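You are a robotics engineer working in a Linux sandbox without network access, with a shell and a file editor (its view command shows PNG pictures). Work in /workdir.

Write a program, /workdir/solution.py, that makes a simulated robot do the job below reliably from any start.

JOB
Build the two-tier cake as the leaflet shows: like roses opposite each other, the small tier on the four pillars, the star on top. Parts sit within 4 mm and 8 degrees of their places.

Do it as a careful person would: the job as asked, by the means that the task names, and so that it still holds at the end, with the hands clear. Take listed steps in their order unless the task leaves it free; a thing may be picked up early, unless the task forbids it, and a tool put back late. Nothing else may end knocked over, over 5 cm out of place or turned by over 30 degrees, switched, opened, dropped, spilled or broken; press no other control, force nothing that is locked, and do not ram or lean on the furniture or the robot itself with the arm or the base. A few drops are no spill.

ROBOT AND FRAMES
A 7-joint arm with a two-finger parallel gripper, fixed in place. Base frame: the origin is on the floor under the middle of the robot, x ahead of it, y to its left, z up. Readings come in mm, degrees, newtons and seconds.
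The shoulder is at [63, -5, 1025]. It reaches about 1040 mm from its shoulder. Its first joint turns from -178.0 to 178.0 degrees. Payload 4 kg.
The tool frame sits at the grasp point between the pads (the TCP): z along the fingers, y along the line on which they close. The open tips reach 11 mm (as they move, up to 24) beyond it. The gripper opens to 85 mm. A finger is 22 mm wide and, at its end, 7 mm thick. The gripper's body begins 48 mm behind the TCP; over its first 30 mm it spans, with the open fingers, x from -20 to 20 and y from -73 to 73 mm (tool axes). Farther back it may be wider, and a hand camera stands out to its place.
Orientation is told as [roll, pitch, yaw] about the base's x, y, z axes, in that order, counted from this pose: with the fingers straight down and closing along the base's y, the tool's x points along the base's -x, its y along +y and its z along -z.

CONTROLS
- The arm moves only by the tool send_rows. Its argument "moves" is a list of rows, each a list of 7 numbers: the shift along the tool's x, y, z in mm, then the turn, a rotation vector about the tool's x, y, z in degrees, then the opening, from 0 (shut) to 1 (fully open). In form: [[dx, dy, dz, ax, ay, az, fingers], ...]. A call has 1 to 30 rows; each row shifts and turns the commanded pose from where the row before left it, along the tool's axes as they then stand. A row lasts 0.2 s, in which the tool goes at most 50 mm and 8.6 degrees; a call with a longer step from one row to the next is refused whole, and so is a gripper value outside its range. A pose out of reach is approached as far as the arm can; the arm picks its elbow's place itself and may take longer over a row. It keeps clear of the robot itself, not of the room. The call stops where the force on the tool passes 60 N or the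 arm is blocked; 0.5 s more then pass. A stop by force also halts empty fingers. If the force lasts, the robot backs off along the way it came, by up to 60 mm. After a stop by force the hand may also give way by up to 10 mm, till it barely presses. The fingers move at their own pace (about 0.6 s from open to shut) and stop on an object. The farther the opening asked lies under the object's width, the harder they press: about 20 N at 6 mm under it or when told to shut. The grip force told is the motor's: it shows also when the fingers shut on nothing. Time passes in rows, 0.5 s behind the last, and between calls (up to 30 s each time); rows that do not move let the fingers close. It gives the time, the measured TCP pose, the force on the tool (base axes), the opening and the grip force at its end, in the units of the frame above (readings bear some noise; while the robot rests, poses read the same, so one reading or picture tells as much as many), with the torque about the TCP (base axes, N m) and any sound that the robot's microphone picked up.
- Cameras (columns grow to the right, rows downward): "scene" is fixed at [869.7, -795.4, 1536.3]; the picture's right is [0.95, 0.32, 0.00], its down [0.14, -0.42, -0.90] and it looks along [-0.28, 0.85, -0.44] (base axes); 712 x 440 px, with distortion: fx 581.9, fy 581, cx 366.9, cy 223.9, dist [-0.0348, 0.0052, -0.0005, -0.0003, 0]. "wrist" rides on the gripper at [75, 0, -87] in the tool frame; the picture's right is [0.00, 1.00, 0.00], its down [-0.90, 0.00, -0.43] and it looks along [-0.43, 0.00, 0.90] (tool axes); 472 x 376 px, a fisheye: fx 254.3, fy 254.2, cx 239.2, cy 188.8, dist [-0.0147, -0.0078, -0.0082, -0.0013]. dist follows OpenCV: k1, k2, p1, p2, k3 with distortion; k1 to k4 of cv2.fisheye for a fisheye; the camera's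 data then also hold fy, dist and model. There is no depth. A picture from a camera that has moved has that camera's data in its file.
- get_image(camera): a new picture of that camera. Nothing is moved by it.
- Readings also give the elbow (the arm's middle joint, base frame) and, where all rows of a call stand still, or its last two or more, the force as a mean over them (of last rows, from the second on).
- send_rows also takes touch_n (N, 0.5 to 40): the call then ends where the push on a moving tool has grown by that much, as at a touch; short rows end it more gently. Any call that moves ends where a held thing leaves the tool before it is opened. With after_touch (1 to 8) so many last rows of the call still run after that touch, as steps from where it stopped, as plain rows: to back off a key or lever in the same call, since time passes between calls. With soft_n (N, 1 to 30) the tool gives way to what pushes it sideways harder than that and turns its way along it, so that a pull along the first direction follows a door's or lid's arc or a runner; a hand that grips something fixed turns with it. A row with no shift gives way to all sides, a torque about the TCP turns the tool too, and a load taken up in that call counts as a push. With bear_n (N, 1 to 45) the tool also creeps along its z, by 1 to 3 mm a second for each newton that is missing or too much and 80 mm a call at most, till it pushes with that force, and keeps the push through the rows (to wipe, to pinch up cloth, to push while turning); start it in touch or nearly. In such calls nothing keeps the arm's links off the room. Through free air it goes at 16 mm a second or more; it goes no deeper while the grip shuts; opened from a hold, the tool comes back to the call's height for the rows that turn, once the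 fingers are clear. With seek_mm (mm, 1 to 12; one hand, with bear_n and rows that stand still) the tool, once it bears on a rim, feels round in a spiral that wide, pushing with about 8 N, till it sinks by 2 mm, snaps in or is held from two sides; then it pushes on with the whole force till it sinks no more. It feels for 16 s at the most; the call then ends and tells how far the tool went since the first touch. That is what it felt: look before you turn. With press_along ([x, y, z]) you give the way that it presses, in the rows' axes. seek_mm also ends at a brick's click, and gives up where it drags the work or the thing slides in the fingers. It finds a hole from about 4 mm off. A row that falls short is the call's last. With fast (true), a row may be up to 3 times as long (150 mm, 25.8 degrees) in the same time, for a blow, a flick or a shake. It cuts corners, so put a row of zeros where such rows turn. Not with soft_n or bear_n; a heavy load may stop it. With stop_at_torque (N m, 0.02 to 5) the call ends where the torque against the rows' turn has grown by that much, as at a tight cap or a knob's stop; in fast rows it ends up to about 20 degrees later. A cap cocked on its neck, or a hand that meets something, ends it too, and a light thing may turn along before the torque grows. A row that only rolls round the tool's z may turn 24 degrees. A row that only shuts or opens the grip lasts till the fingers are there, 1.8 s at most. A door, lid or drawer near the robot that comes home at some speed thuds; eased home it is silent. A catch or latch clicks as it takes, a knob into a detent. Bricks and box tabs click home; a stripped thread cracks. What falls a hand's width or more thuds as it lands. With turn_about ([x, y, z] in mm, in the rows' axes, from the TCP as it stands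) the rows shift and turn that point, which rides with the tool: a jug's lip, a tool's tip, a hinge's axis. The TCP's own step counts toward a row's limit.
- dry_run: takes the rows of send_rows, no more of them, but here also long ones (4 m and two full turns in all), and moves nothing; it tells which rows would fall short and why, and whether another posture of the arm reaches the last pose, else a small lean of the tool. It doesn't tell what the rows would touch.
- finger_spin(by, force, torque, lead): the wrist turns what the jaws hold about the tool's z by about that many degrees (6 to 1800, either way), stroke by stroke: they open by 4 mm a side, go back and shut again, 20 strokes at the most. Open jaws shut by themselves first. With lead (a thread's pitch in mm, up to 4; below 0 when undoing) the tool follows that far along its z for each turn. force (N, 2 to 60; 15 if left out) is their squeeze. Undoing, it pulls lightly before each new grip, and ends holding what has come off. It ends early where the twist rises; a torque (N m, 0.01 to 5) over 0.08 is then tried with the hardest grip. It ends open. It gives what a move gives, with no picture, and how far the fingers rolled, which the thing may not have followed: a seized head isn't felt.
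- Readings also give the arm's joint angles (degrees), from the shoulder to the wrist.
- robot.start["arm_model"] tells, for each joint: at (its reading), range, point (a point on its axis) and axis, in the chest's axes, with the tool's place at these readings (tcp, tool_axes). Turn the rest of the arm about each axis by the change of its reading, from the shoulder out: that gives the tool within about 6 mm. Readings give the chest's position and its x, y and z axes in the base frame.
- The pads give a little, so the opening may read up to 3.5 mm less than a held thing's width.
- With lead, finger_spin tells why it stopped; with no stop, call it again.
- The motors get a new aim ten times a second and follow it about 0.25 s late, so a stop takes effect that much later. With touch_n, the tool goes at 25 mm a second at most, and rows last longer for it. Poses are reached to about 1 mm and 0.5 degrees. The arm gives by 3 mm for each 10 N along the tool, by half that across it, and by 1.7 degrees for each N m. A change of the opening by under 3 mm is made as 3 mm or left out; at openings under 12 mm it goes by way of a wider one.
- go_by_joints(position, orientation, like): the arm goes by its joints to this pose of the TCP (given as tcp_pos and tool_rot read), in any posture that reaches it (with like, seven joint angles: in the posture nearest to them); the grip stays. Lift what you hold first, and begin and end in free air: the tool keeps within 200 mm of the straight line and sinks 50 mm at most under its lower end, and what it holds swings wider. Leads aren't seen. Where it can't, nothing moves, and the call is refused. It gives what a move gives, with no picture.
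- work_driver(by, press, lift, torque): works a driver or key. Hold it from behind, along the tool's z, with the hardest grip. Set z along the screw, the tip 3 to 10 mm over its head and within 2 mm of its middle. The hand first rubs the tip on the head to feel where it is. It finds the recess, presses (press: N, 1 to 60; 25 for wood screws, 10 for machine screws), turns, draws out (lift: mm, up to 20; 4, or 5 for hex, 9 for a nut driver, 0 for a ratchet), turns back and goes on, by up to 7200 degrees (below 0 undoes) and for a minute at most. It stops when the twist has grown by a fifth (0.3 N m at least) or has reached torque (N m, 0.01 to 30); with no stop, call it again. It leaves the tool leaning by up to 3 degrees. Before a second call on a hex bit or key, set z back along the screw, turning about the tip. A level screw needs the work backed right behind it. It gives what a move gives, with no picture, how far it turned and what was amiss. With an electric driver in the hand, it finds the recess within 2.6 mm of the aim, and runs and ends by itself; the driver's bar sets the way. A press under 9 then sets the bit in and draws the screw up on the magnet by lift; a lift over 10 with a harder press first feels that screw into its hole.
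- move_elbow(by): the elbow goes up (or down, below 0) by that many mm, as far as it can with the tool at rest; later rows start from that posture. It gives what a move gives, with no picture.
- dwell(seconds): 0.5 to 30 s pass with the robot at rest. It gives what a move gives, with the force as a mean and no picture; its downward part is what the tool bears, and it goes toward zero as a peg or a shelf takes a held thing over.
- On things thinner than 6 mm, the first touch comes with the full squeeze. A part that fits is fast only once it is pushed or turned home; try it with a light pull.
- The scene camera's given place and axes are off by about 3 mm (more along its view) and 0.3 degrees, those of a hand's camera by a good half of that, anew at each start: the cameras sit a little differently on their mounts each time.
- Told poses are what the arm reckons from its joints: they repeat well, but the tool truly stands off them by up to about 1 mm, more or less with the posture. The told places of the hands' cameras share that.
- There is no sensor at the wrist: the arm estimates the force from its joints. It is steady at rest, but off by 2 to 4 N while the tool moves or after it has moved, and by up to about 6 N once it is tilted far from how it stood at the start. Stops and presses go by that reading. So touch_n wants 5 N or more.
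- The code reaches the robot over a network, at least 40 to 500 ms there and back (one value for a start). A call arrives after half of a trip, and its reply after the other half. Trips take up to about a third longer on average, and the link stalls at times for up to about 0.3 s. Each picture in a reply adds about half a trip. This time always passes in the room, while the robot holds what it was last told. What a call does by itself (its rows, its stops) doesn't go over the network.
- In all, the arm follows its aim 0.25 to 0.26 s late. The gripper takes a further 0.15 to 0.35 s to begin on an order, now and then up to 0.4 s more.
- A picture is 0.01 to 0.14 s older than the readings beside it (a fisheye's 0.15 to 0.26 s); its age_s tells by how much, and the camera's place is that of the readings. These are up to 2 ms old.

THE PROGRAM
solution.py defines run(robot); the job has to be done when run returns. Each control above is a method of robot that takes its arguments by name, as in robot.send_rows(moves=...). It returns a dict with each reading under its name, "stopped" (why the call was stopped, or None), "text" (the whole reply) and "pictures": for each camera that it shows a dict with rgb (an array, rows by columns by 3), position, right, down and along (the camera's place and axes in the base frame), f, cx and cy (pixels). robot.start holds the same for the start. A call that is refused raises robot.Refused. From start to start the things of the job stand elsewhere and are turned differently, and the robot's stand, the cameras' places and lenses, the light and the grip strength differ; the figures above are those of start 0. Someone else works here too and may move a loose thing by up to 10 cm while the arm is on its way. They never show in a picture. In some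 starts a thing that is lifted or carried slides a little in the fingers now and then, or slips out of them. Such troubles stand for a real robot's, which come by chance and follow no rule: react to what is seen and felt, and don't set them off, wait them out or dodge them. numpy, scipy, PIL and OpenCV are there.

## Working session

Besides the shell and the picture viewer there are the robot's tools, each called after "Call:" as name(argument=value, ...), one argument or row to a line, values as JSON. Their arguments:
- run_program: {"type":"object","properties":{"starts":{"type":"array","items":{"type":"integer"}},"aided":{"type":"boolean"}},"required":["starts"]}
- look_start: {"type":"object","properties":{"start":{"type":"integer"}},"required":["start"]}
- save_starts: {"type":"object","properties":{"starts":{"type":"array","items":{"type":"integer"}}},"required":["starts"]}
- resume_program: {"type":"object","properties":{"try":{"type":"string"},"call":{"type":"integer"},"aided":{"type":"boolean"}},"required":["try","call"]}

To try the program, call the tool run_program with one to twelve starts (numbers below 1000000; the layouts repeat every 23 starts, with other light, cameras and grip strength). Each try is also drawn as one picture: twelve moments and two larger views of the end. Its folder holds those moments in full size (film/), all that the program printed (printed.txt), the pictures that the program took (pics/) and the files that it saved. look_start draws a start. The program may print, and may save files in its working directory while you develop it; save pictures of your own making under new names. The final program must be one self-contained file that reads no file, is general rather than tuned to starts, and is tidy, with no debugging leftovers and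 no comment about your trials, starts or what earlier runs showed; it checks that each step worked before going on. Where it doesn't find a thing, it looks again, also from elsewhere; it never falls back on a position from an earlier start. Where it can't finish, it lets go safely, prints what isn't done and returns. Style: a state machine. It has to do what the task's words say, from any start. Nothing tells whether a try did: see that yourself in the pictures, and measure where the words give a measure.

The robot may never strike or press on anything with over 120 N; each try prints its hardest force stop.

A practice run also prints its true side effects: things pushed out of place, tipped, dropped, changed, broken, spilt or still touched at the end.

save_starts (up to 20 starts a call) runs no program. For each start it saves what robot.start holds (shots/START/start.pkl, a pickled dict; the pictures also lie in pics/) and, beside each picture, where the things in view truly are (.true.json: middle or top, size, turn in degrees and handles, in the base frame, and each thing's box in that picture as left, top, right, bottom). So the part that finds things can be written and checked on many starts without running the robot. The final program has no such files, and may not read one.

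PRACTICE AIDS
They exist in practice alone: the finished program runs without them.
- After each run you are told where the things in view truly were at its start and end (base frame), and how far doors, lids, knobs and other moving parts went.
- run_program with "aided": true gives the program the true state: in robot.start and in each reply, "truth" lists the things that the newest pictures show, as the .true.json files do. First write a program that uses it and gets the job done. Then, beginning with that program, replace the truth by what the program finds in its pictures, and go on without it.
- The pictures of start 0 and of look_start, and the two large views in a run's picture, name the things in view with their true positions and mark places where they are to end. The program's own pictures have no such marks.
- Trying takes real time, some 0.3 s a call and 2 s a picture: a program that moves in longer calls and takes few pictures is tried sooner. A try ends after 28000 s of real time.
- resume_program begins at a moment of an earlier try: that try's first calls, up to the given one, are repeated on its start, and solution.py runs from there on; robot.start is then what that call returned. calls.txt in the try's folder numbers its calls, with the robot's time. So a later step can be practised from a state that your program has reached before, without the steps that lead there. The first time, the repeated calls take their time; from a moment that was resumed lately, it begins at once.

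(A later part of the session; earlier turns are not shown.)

```bash
cd /workdir; cat src/g_plan.py
```

```text
# --------------------------------------------------------------------------------------
# The parts and the room
# --------------------------------------------------------------------------------------
class Kind:
    """A sort of part. Round pieces (start, end, radius) along its axis enclose it."""

    def __init__(self, pieces, shape=None, sockets=()):
        self.pieces, self.shape, self.sockets, self.tip = pieces, shape, sockets, pieces[-1][1]
        self.rolls = np.arange(0.0, 360.0, 180.0 if shape is STAR_SHAPE else 10.0)
        self.spheres = np.pad(np.concatenate([
            ring(radius, 12 if radius < 30 else 36) + along * Z for start, end, radius in pieces
            for along in np.linspace(start, end, 2 + int((end - start) / 15))]), ((0, 0), (0, 1)))

    def solids(self, pose):
        if self is STAR:
            return [Box(pose, (-STAR_RADIUS, STAR_RADIUS), (-6, 6), (-STAR_RADIUS - 3, STAR_TIP))]
        return [Cylinder(pose.p, pose.axis, radius, start, end)
                for start, end, radius in self.pieces]


ROSE = Kind([(ROSE_TOP, ROSE_BASE, ROSE_RADIUS), (ROSE_BASE, ROSE_TIP, 2.5)], None, RACK_ROSE_SOCKETS)
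PILLAR = Kind([(PILLAR_TOP, PILLAR_CAP, 4.0), (PILLAR_CAP, PILLAR_BASE, PILLAR_RADIUS),
               (PILLAR_BASE, PILLAR_TIP, 5.5)], PILLAR_SHAPE, RACK_PILLAR_SOCKETS)
STAR = Kind([(-STAR_RADIUS, STAR_RADIUS, STAR_RADIUS), (STAR_RADIUS, STAR_TIP, 2.5)], STAR_SHAPE,
            [(0.0, 0.0)])
TIER = Kind([(0.0, PLATE_THICKNESS, PLATE_RADIUS), (PLATE_THICKNESS, TIER_HEIGHT, TIER_RADIUS + 3)])
SEATED = {ROSE: ROSE_TIP - ROSE_BASE, PILLAR: PILLAR_TIP - PILLAR_BASE, STAR: 47.0}   # tips' depths


class Load(namedtuple("Load", "kind hold width cost")):
    """A part in the hand: its pose in the tool frame and its width between the pads."""

    @property
    def opening(self):
        """How wide the fingers come and go."""
        return self.width + (SPARE_OPENING if self.width > STAR_THICKNESS - 1 else 7.5)

    def squared(self):
        """The load once the pads have turned a rose that they met a little askew."""
        axis = self.hold.axis
        rotation = tilting(axis, axis * [1, 0, 1]) if abs(axis[1]) < sin(50) else np.eye(3)
        return self._replace(hold=Pose(self.hold.p, rotation @ self.hold.R))


def loads(kind, width, slants, depths, offsets=(0,), along=0.0, skew=0.0):
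    """Ways to hold a part by the point that far along its axis, skew to the pads by that angle.

    Slants (from the fingers to the axis) and depths (beyond the TCP) come with their costs."""
    return [Load(kind, Pose(np.array([offset, 0.0, depth]), turn(Z, skew) @ turn(Y, slant))
                 .times(Pose(-along * Z, np.eye(3))), width,
                 slants[slant] + depths[depth] + abs(offset) / 10)
            for slant, depth, offset in itertools.product(slants, depths, offsets)]


# For inserting, a part is held so that the wrist camera sees its tip. Any hold will do for
# laying it down somewhere better: by the head's sides, by the stem, or by the head's ends.
ANY_SLANT = {side * slant: abs(slant - 90) / 60 for side in (-1, 1) for slant in range(30, 166, 15)}
STEEP_SLANT = {side * slant: abs(slant - 90) / 30 for side in (-1, 1) for slant in (72, 90, 108)}
TO_INSERT = {
    ROSE: loads(ROSE, 26.0, {20: 0.0, 28: 0.1, 12: 0.3, 36: 0.7}, {15: 0.0, 19: 0.5}, (0, -3)),
    PILLAR: loads(PILLAR, 22.0, {0: 0.0, 12: 0.5}, {0: 0.0, 8: 0.5}),
    STAR: loads(STAR, STAR_THICKNESS, {0: 0.0, 12: 0.7, 24: 1.5}, {16: 0.0}),
}
TO_LAY = {
    ROSE: loads(ROSE, 26.0, ANY_SLANT, {16: 0.0, 20: 0.6, 23: 1.5})
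    + loads(ROSE, 5.0, ANY_SLANT, {16: 1.5, 19: 1.8, 22: 2.5}, (0, -6, 6), along=28.0)
    + loads(ROSE, 5.0, ANY_SLANT, {18: 3.0, 21: 3.5}, (0, -7, 7), along=33.0)
    + [load for skew, width, depth, cost in ((25, 27, 19, 2.1), (45, 27, 19, 2.6), (70, 23, 28, 5.0),
                                             (90, 20, 28, 4.5)) for side in (-1, 1)
       for load in loads(ROSE, width, STEEP_SLANT, {depth: cost}, (0, -5, 5), skew=side * skew)],
}


# The small tier bears little squeeze, so its plate is only wedged: it lies on the lower
# fingertip and levers against the upper pad. While the fingers close in, the lower one tips the
# plate about the stand's far edge. Stages: opening, plate's tilt, hand's pitch.
WEDGE_STAGES = [(66.0, -2.0, 0.0), (50.0, 3.0, 0.0), (36.0, 4.0, 2.0), (24.0, 5.5, 4.0),
                (13.0, 6.5, 7.0), (13.0, 10.0, 3.0)]
WEDGE_REACH, WEDGE_GAP, WEDGE_TILT, RELEASE = 53.0, 7.5, 13.0, (24.0, -1.2)
TIER_LIFT, TIER_HOVER = 25.0, 22.0
MOST_SQUEEZE, MOST_DROOP = 14.0, 20.0

# Joint angles by way of which the folded arm passes the mast and reaches out behind it.
ROUND_THE_MAST = [[60, -20, 0, 95, 0, 100, 90], [60, -50, 0, 95, 0, 110, 90],
                  [165, -50, 0, 95, 0, 110, 90], [168, -15, 0, 95, 0, 95, 90],
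                  [168, 25, 20, 100, 40, 70, 20], [165, 45, 45, 110, 60, 75, -50]]


class Wedge(namedtuple("Wedge", "angle offset side")):
    """A hold on the plate from that angle in the tier's frame, that far off the tier's middle."""

    @property
    def overhang(self):
        """How far the fingertip's nearest point passes the tier's middle."""
        return self.offset - np.clip(self.offset, -FINGER_WIDTH / 2, FINGER_WIDTH / 2)

    def way(self, tier):
        """From the point that bears the plate to the tier's middle."""
        return -tier.R @ heading(self.angle - np.degrees(np.arcsin(self.overhang / WEDGE_REACH)))

    def tipped(self, tier, tilt):
        """The level tier, raised on the hand's side about the far edge of its stand."""
        way = self.way(tier)
        return tier.turned(np.cross(Z, way), tilt, tier.p + STAND_RADIUS * way)

    def tool(self, tier, opening, tilt, pitch=0.0):
        """The tool pose whose lower fingertip bears the tipped plate."""
        tipped, pitched = self.tipped(tier, tilt), turn(np.cross(Z, self.way(tier)), pitch)
        forward, up = -pitched @ tier.R @ heading(np.float64(self.angle)), pitched @ Z
        left = np.cross(up, forward)
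        return Pose(tipped.p - WEDGE_REACH * self.way(tipped) + (self.offset - self.overhang) * left
                    - finger_tip(opening) * forward + opening / 2 * up, axes(forward, self.side * left))

    def load(self):
        """The tier as it is likely to hang in this hold."""
        tier, droop = Pose(np.zeros(3), np.eye(3)), np.interp(abs(self.offset), [12, 45], [13, 9])
        tool = self.tool(tier, WEDGE_GAP, droop)
        return Load(TIER, tool.inverse().times(self.tipped(tier, droop)), WEDGE_GAP, 0.0)


# A way to carry the small tier to its seat, its pose on the pillars. The arm takes its posture at
# the gate (joint angles); the ways lead from there to the plate, on with it, and back from it.
Carry = namedtuple("Carry", "kinematics wedge seat gate way_in way_over way_out")


def perched(seat, axis):
    """The tier tilted to that axis, with its lowest hole on its pillar's peg."""
    holes, rotation = flat(PILLAR_HOLES) + PLATE_THICKNESS / 2 * Z, tilting(Z, axis) @ seat.R
    low = holes[(holes @ rotation[2]).argmin()]
    return Pose(seat.apply(low) - rotation @ low + PILLAR_RADIUS * length(axis[:2]) * Z, rotation)


def perching_tool(seat, hold, tool):
    """The tool pose, turned from the given one only about z, that perches the held tier."""
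    tier = tool.times(hold)
    yaw = seat.yaw - bearing(tilting(tier.axis, Z) @ tier.R[:, 0])
    return perched(seat, turn(Z, yaw) @ tier.axis).times(hold.inverse())


def lift(grasp, load):
    """The way up with the load: out of its socket, or else back the way the fingers came."""
    standing = grasp.times(load.hold).axis[2] < -0.8
    if standing or grasp.axis[2] > -0.7:
        return (HOVER + max(SOCKET_DEPTH, standing * SEATED[load.kind])) * Z
    return -APPROACH * grasp.axis


def around(part, hold, rolls):
    """The tool poses that hold the part in that way, rolled about the part's axis."""
    return [Pose(part.p, part.R @ roll).times(hold.inverse()) for roll in turn(Z, rolls)]


def upright(kind, tip, across=X):
    """The pose of a part that stands with its tip there."""
    return Pose(tip + kind.tip * Z, axes(-Z, across))


def in_sockets(kind, bench):
    """The poses in which parts of that kind stand in the rack."""
    return [upright(kind, bench.apply([x, y, RACK_HEIGHT - SOCKET_DEPTH]), bench.R[:, 0])
            for x, y in kind.sockets]


def sits_well(part, seat):
    distance, angle = part.gap(seat)
    return distance < 3.8 and angle < 6


def fixtures(bench):
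    """The furniture and the fixed things that stand by the rack."""
    left, right, front, back = RACK_OUTLINE
    far = 2000.0
    return {
        "counter": [Box(bench, (COUNTER_END, far), (COUNTER_FRONT, far), (-far, 0))],
        "rack": [Box(bench, (left, right), (front, back), (0, RACK_HEIGHT))],
        "side table": [Box(bench, (-far, COUNTER_END + 15), (-270, far), (-far, -20))],
        "shelf": [Box(bench, (COUNTER_END - 100, far), (425, far), (0, 315))],
        "fountain kit": [Box(bench, (161, 212), (-79, 77), (0, 10)),
                         Cylinder(bench.apply([184, -48, 0]), Z, 14, 0, 152),
                         Cylinder(bench.apply([184, 42, 0]), Z, 27, 0, 156),
                         Cylinder(bench.apply([332, 12, 0]), Z, 95, 0, 45),
                         Box(bench, (440, far), (COUNTER_FRONT, far), (0, 200)),
                         Box(bench, (280, far), (205, far), (0, 290))],
    }


def cake_solids(cake):
    return [Cylinder(cake.p, Z, CAKE_RADIUS + 2, -CAKE_HEIGHT, 1),
            Cylinder(cake.p, Z, BOARD_RADIUS, -CAKE_HEIGHT, 14 - CAKE_HEIGHT)]


def leaflet_solids(face):
    half = LEAFLET_WIDTH / 2 + 6
    return [Box(face, (-half, half), (0, LEAFLET_LENGTH + 6), (-120, 4))]


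# --------------------------------------------------------------------------------------
# Planning
# --------------------------------------------------------------------------------------
FIRM = ("counter", "rack")      # things that a light touch does no harm


def wanted_gaps(places, ends):
    """How clear of things a way should stay, given the gaps at its two ends."""
    return np.minimum(18, np.minimum(ends[0] - 2 + 0.2 * length(places - places[0]),
                                     ends[1] - 2 + 0.2 * length(places - places[-1])))


class Planner:
    """Chooses poses and ways that are in reach and clear of things: {name: solids}."""

    def __init__(self, arm):
        self.arm, self.kinematics, self.things = arm, arm.kinematics, {}

    def gaps(self, poses, opening, load=None, ignored=()):
        """For each tool pose, how far the hand and its load stay from everything."""
        spheres = hand_spheres(opening)
        if load is not None:
            held = load.kind.spheres.copy()
            held[:, :3] = load.hold.apply(held[:, :3])
            spheres = np.vstack([spheres, held])
        solids = [solid for name, solids in self.things.items() if name not in ignored
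                  for solid in solids]
        return clearance(solids, *stacked(poses), spheres)

    def room(self, points, ignored):
        """How far each point is from the nearest thing."""
        return np.min([solid.distance(points) for name, solids in self.things.items()
                       if name not in ignored for solid in solids], axis=0)

    def in_sight(self, eye, points, name):
        """Which points of the thing of that name no other thing hides from the eye."""
        rays = points[:, None] + (eye - points)[:, None] * np.linspace(0.05, 1, 40)[:, None]
        return self.room(rays, [name]).min(1) > 1

    def costs(self, options, opening, least, ample, load=None, ignored=()):
        """The cost of each option, a list of tool poses: inf if too tight or out of reach."""
        count = len(options[0])
        poses = [pose for option in options for pose in option]
        result = self.kinematics.strain(poses).reshape(-1, count).max(1)
        tightness = np.zeros(len(options))
        loose = [name for name in self.things if name not in FIRM]
        for (left_out, enough), stage in itertools.product(
                ((loose, least + 3), ([*FIRM, *ignored], ample)), range(count)):
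            alive = np.flatnonzero(np.isfinite(result))
            if len(alive):
                gaps = self.gaps([options[i][stage] for i in alive], opening, load, left_out)
                tightness[alive] = np.maximum(tightness[alive], (enough - gaps) / (enough - least))
                result[tightness > 1] = np.inf
        return result + 3 * tightness ** 2

    def detours(self, poses):
        """The cost of the wrist's turn from where it is to each pose."""
        joints = self.kinematics.solve(*stacked([self.arm.aim] + poses))[0]
        return np.abs(joints[1:] - joints[0])[:, 4:].max(1) / 180

    def viewpoint(self, eye, target, load=None):
        """A tool pose from which the camera, at or near eye, shows the target well; or None."""
        rows = {-0.25: 0.0, -0.05: 0.1, -0.45: 0.3}
        choices = list(itertools.product(rows, np.arange(0.0, 360.0, 20.0)))
        for rise, pull in ((0, 0), (30, 0), (0, 50), (60, 0), (0, 100), (110, 0), (40, 150)):
            place = eye + rise * Z - pull * self.kinematics.outward(eye)
            poses = [Pose(place, axes(target - place, heading(roll)) @ axes([0, row, 1], X).T)
                     .times(self.arm.camera.inverse()) for row, roll in choices]
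            costs = self.costs([[pose] for pose in poses], self.arm.opening, 20, 35, load)
            costs += self.detours(poses) + [rows[row] for row, _ in choices]
            if costs.min() < 4:
                return poses[costs.argmin()]
        return None

    def ways(self, start, goal):
        """Curves from start to goal, the most direct first."""
        joints = self.kinematics.solve(*stacked([start, goal]))[0]
        distance = length(goal.p - start.p)
        inward = -self.kinematics.outward((start.p + goal.p) / 2)
        for rise, pull, (early, late) in itertools.product(
                (0, 50, 110, 180, 270), (0, 110, -110), ((0, 1), (0.25, 0.75), (0.5, 1), (0, 0.5))):
            count = int(8 + (distance + 2 * rise) / 12 + np.abs(joints[1] - joints[0]).max() / 4)
            t = np.linspace(0, 1, count)[:, None]
            top = max(start.p[2], goal.p[2]) + rise
            handles = [p + (top - p[2]) * Z * (rise > 0) + pull * inward for p in (start.p, goal.p)]
            places = ((1 - t) ** 3 * start.p + 3 * t * (1 - t) ** 2 * handles[0]
                      + 3 * t ** 2 * (1 - t) * handles[1] + t ** 3 * goal.p)
            share = np.clip((t - early) / (late - early), 0, 1)
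            share = share ** 2 * (3 - 2 * share)
            if start.gap(goal)[1] < 25:
                whole = Rotation.from_matrix(start.R.T @ goal.R).as_rotvec()
                rotations = start.R @ Rotation.from_rotvec(share * whole).as_matrix()
            else:
                rotations = self.kinematics.tools(joints[0] + share * (joints[1] - joints[0]))[1]
            rotations[-1] = goal.R
            yield [Pose(p, R) for p, R in zip(places, rotations)]

    def route(self, start, goal, load):
        """A clear way from start (left out) to goal, or None."""
        ends = self.gaps([start, goal], self.arm.opening, load)
        for path in self.ways(start, goal):
            places, rotations = stacked(path)
            joints, strain = self.kinematics.solve(places, rotations)
            entered = np.isfinite(strain).argmax()
            if (not np.isfinite(strain[entered:]).all()
                    or np.abs(np.diff(joints[entered:], axis=0)).max(initial=0) > 70):
                continue
            if (self.gaps(path, self.arm.opening, load) > wanted_gaps(places, ends)).all():
                return path[1:]
        return None

    def home(self, towards=None):
        """An easy pose high over the counter's front."""
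        outward = self.kinematics.outward(self.arm.aim.p if towards is None else towards)
        return Pose(self.kinematics.shoulder + 430 * outward + 190 * Z,
                    axes(-Z * cos(15) + outward * sin(15), outward))

    def travel(self, goal, load=None):
        if not self.try_travel(goal, load):
            raise Trouble("no clear way to the next pose")

    def try_travel(self, goal, load=None):
        """Moves through free air to the goal, if need be by way of another posture.

        False if there is no way."""
        arm = self.arm
        path = self.route(arm.aim, goal, load)
        if path is None or not arm.reaches(path):
            self.reset_posture(load)
            path = self.route(arm.aim, goal, load)
            if path is None or not arm.reaches(path):
                return False
        if not arm.glide(path):
            raise Trouble(f"the arm did not arrive ({arm.stopped})")
        return True

    def reset_posture(self, load):
        arm, home = self.arm, self.home()
        path = self.route(arm.aim, home, load)
        if path is None or not arm.reaches(path):
            path = self.route(arm.aim, Pose(home.p, arm.aim.R), load)
        if path is None or not (arm.glide(path) or arm.pose.p[2] > home.p[2] - 40):
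            raise Trouble("no clear way up")
        arm.jump(home, self.kinematics.solve(*stacked([home]))[0][0])

    def pick_options(self, name, parts, load, rolls):
        """The tool poses that take the part, at any of its poses, in that way; and their costs."""
        grasps = [grasp for part in parts for grasp in around(part, load.hold, rolls)]
        options = [[grasp.shifted(share * way) for way in (-APPROACH * grasp.axis, lift(grasp, load))
                    for share in (0.4, 1.0)] + [grasp] for grasp in grasps]
        return grasps, load.cost + self.costs(options, load.opening, 2, 12, ignored=[name])

    def insert_options(self, load, hole, depth, across):
        """The tool poses that hold the load with its tip in the hole's mouth, and their costs."""
        tools = around(upright(load.kind, hole, across), load.hold, load.kind.rolls)
        options = [[tool.shifted(-depth * Z), tool.shifted(-depth * Z - 30 * tool.axis),
                    tool.shifted(HOVER * Z), tool.shifted(60 * Z)] for tool in tools]
        return tools, self.costs(options, load.opening, 4, 14)

    def resting_places(self, name, kind, bench):
        """(cost, pose) for the poses in which the part could lie free, the best to take it from first."""
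        others = [solid for key, solids in self.things.items() for solid in solids
                  if key not in (name, *FIRM)]
        height = kind.pieces[0][2] + 1.5
        spots = [(x, -52, RACK_HEIGHT + height) for x in range(-100, 101, 25)]
        spots += [(x, y, height) for x in range(-110, 111, 55) for y in (90, 130, 170)]
        parts = [Pose(bench.apply(spot), axes(heading(bench.yaw + angle), Z))
                 for spot in spots for angle in np.arange(0.0, 360.0, 22.5)]
        free = np.minimum(clearance(others, *stacked(parts), kind.spheres), 12 + 9 * clearance(
            self.things["rack"], *stacked(parts), kind.spheres))
        parts = [part for part, gap in zip(parts, free) if gap > 14]
        again = np.min([self.pick_options(name, parts, load, np.array([0.0, 180.0]))[1]
                        .reshape(-1, 2).min(1) for load in TO_INSERT[kind]], axis=0)
        costs = np.minimum(again, 6.0) + (np.maximum(45 - free[free > 14], 0) / 20) ** 2
        return [(costs[i], parts[i]) for i in np.argsort(costs)]

    def lay_options(self, name, load, places):
        """The tool poses that lay the load at one of these resting places, and their costs."""
        tools, costs = self.pick_options(name, [part for _, part in places], load._replace(cost=0.0),
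                                         np.array([0.0, 180.0]))
        return tools, costs + np.repeat([cost for cost, _ in places], 2)

    def plan_pick(self, name, part, choices, onward):
        """The cheapest (cost, tool pose, load), counting the cost onward(load); or None."""
        best = (np.inf, None, None)
        for load in sorted(choices, key=lambda load: load.cost):
            if load.cost >= best[0]:
                break
            grasps, costs = self.pick_options(name, [part], load, load.kind.rolls)
            costs += self.detours(grasps) / 3
            if costs.min() < best[0]:
                best = min(best, (costs.min() + onward(load.squared()), grasps[costs.argmin()], load),
                           key=lambda plan: plan[0])
        return best if np.isfinite(best[0]) else None

    def plan_push(self, name, rose):
        """Poses (above, behind, end) in which the shut fingers push a rose into the open; or None."""
        counter, others = self.things["counter"][0], [name, "counter"]
        floor = rose.p - counter.distance(rose.p) * Z
        pushes = []
        for way, far in itertools.product(heading(np.arange(0.0, 360.0, 15.0)), (30, 55, 80)):
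            track = rose.p + np.linspace(0, far, 8)[:, None] * way
            room = self.room(track, others)
            if room.min() > min(room[0], ROSE_RADIUS) - 1.5 and counter.distance(floor + far * way - 60 * Z) < -40:
                column = self.room(track[-1] + np.outer([0, 50, 100], Z), others)
                pushes.append((far / 100 - 3 * np.minimum(column / [40, 70, 90], 1).sum(), way, far))
        rotations = [axes(-Z * cos(tilt) + heading(towards) * sin(tilt), heading(roll))
                     for tilt, step in ((0, 360), (20, 60), (38, 30), (55, 30))
                     for towards in np.arange(0.0, 360.0, step) for roll in np.arange(0.0, 360.0, 30.0)]
        best = (np.inf, None)
        for (cost, way, far), back in itertools.product(sorted(pushes, key=lambda push: push[0]), (28, 54)):
            if cost >= best[0]:
                break
            tools = [Pose(floor - back * way + (5 + np.abs(R[2, :2]) @ [FINGER_WIDTH / 2, 7]) * Z
                          - finger_tip(0) * R[:, 2], R) for R in rotations]
            costs = self.costs([[tool, tool.shifted(-20 * tool.axis), tool.shifted(-APPROACH * tool.axis)]
                                for tool in tools], 0, 2, 8)
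            stroke = (back + far - 22) * way
            for index in np.argsort(costs)[:40]:
                tool = tools[index]
                if cost + costs[index] < best[0]:
                    onward = [tool.shifted(share * stroke) for share in (1.0, 0.75, 0.5, 0.25)]
                    total = cost + max(costs[index], self.costs([onward], 0, 2, 8, ignored=[name])[0])
                    best = min(best, (total, (tool.shifted(-APPROACH * tool.axis), tool, onward[0])),
                               key=lambda plan: plan[0])
        return best[1]

    def level_route(self, kinematics, start, goal, opening, load=None):
        """The roomiest way that is found for a hand that turns only about z on it, or None."""
        ends = self.gaps([start, goal], opening, load)
        whole = Rotation.from_matrix(start.R.T @ goal.R).as_rotvec()

        def curve(bends, count):
            t = (1 - cos(np.linspace(0, 180, count)))[:, None] / 2
            offsets = np.hstack([4 * t * (1 - t) ** 3, 6 * (t - t * t) ** 2, 4 * t ** 3 * (1 - t)]) @ bends
            places = start.p + t * (goal.p - start.p) + offsets[:, :3]
            rotations = turn(Z, offsets[:, 3]) @ start.R @ Rotation.from_rotvec(t * whole).as_matrix()
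            path, margins = list(map(Pose, places, rotations)), kinematics.margins(places, rotations)
            spare = self.gaps(path, opening, load) - wanted_gaps(places, ends)
            cost = (np.mean(np.logaddexp(0, 4 - margins) ** 2) + np.mean(np.logaddexp(0, 2 - spare) ** 2)
                    + length(np.diff(places, axis=0)).sum() / 150 + np.abs(bends[:, 3]).sum() / 100)
            return cost, path[1:] if margins.min() > 0 and spare.min() > 0 else None

        random, spread = np.random.default_rng(0), np.array([60.0, 60.0, 60.0, 12.0])
        best = [(np.inf, np.array([[0, 0, 70.0, 0]] * 3))]
        for round_ in range(14):
            middle = np.mean([bends for _, bends in best], axis=0)
            trials = [middle] + list(middle + spread * 0.85 ** round_ * random.normal(size=(24, 3, 4)))
            best = sorted(best + [(curve(bends, 24)[0], bends) for bends in trials],
                          key=lambda entry: entry[0])[:4]
            path = curve(best[0][1], 80)[1] if round_ > 3 else None
            if path is not None:
                return path
        return None

    def tolls(self, kinematics, poses, opening):
        """What the tightness of each level pose near the plate costs: inf if it can't be taken."""
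        margins = kinematics.margins(*stacked(poses))
        tolls = np.where(margins > 0.5, 7 * np.exp(-np.maximum(margins, 0) / 3), np.inf)
        for ignored, weight in ((["small tier"], 0.0), (["small tier", "counter", "stand"], 4.0)):
            alive = np.flatnonzero(np.isfinite(tolls))
            if len(alive):
                gaps = self.gaps([poses[i] for i in alive], opening, ignored=ignored)
                tolls[alive] += np.where(gaps > 1.5, weight * np.exp(-np.maximum(gaps, 0) / 3), np.inf)
        return tolls

    def beside_plate(self, kinematics, tool, opening, tier, way):
        """The pose from which the fingers slide level, about along way, to the tool pose."""
        column, best = Cylinder(tier.p, Z, PLATE_RADIUS, -15, 40), (np.inf, None)
        for angle in (0, -25, 25, -50, 50, -70, 70):
            path = [tool.shifted(-far * turn(Z, angle) @ way) for far in np.arange(5.0, 80.0, 5.0)]
            out = clearance([column], *stacked(path), hand_spheres(opening)) > 5
            path = path[:out.argmax() + 1]
            toll = self.tolls(kinematics, path + [path[-1].shifted(30 * Z)], opening).max()
            if out.any() and toll + abs(angle) / 100 < best[0]:
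                best = toll + abs(angle) / 100, path[-1]
        return best[1]

    def gate(self, kinematics, tool):
        """The joint angles for a pose high above the tool's, where there is room to spare."""
        poses = [Pose(np.array([tool.p[0] + x, tool.p[1] + y, COUNTER_HEIGHT + z]), tool.R)
                 for x, y, z in itertools.product((0, -70, 70, 140), (0, -70, 70), (310, 370))]
        joints, costs = kinematics.solve(*stacked(poses))
        costs += length(stacked(poses)[0] - tool.p) / 200 + 9 * (self.gaps(poses, FULL_OPENING) < 50)
        return joints[costs.argmin()]

    def with_tier(self, tier):
        """A planner for the room with the small tier standing there, or in the hand (None)."""
        other = Planner(self.arm)
        other.things = {**self.things, "small tier": TIER.solids(tier) if tier else []}
        return other

    def way_over(self, kinematics, start, seat, load):
        """The way of the held tier to over its seat, or None."""
        hover = perching_tool(seat, load.hold, start).shifted(TIER_HOVER * Z)
        if np.isinf(self.tolls(kinematics, [start, hover], load.width).max()):
            return None
        return self.with_tier(None).level_route(kinematics, start, hover, load.width, load)

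    def carry(self, kinematics, wedge, tier, seat):
        """The carry with that wedge, or None if one of its ways is not found."""
        wide = WEDGE_STAGES[0][0]
        entry, end = wedge.tool(tier, *WEDGE_STAGES[0]), wedge.tool(seat, *RELEASE)
        before = self.beside_plate(kinematics, entry, wide, tier, wedge.way(tier))
        after = self.beside_plate(kinematics, end, RELEASE[0], seat, end.axis)
        held = [wedge.tool(tier, *stage) for stage in WEDGE_STAGES[4:] + [(WEDGE_GAP, WEDGE_TILT)]]
        if before is None or after is None or np.isinf(self.tolls(kinematics, held, 13.0).max()):
            return None
        gate = self.gate(kinematics, before)
        top = Pose(*kinematics.tools(gate))
        over = self.way_over(kinematics, held[-1].shifted(TIER_LIFT * Z), seat, wedge.load())
        way_in = over and self.with_tier(tier).level_route(kinematics, top, before, wide)
        way_out = way_in and self.with_tier(seat).level_route(kinematics, after, top, RELEASE[0])
        return way_out and Carry(kinematics, wedge, seat, gate, way_in, over, [after] + way_out)

    def carries(self, postures, tier, seat):
        """Yields ways to carry the small tier to its seat, the best first and no two much alike."""
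        wedges = [Wedge(angle, offset * sign, side) for angle in np.arange(0.0, 360.0, 3.0)
                  for offset in (3, 11, 19, 27, 36, 45, 53) for sign in (-1, 1) for side in (-1, 1)]
        entries = [wedge.tool(tier, *WEDGE_STAGES[0]) for wedge in wedges]
        seats = [nearest_quarter(seat, tier.yaw + angle) for angle in (0, -90, 90)]
        drafts = []
        for kinematics, goal in itertools.product(postures, seats):
            tolls = self.tolls(kinematics, entries, WEDGE_STAGES[0][0])
            usable = [wedge for wedge, toll in zip(wedges, tolls) if np.isfinite(toll)]
            if usable:
                ends = [wedge.tool(goal, *RELEASE) for wedge in usable]
                costs = (tolls[np.isfinite(tolls)] + self.tolls(kinematics, ends, RELEASE[0])
                         + 0.5 * kinematics.behind + abs(wrap(goal.yaw - tier.yaw)) / 120)
                drafts += [(cost + (wedge.offset / 30) ** 2, kinematics, wedge, goal)
                           for cost, wedge in zip(costs, usable) if np.isfinite(cost)]
        tried = []
        for _, kinematics, wedge, goal in sorted(drafts, key=lambda draft: draft[0]):
            mark = np.array([wedge.angle / 5, wedge.offset / 12, wedge.side, kinematics.behind * 2, goal.yaw])
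            if all(np.abs(mark - other).max() > 1 for other in tried):
                tried.append(mark)
                carry = self.carry(kinematics, wedge, tier, goal)
                if carry is not None:
                    yield carry
```

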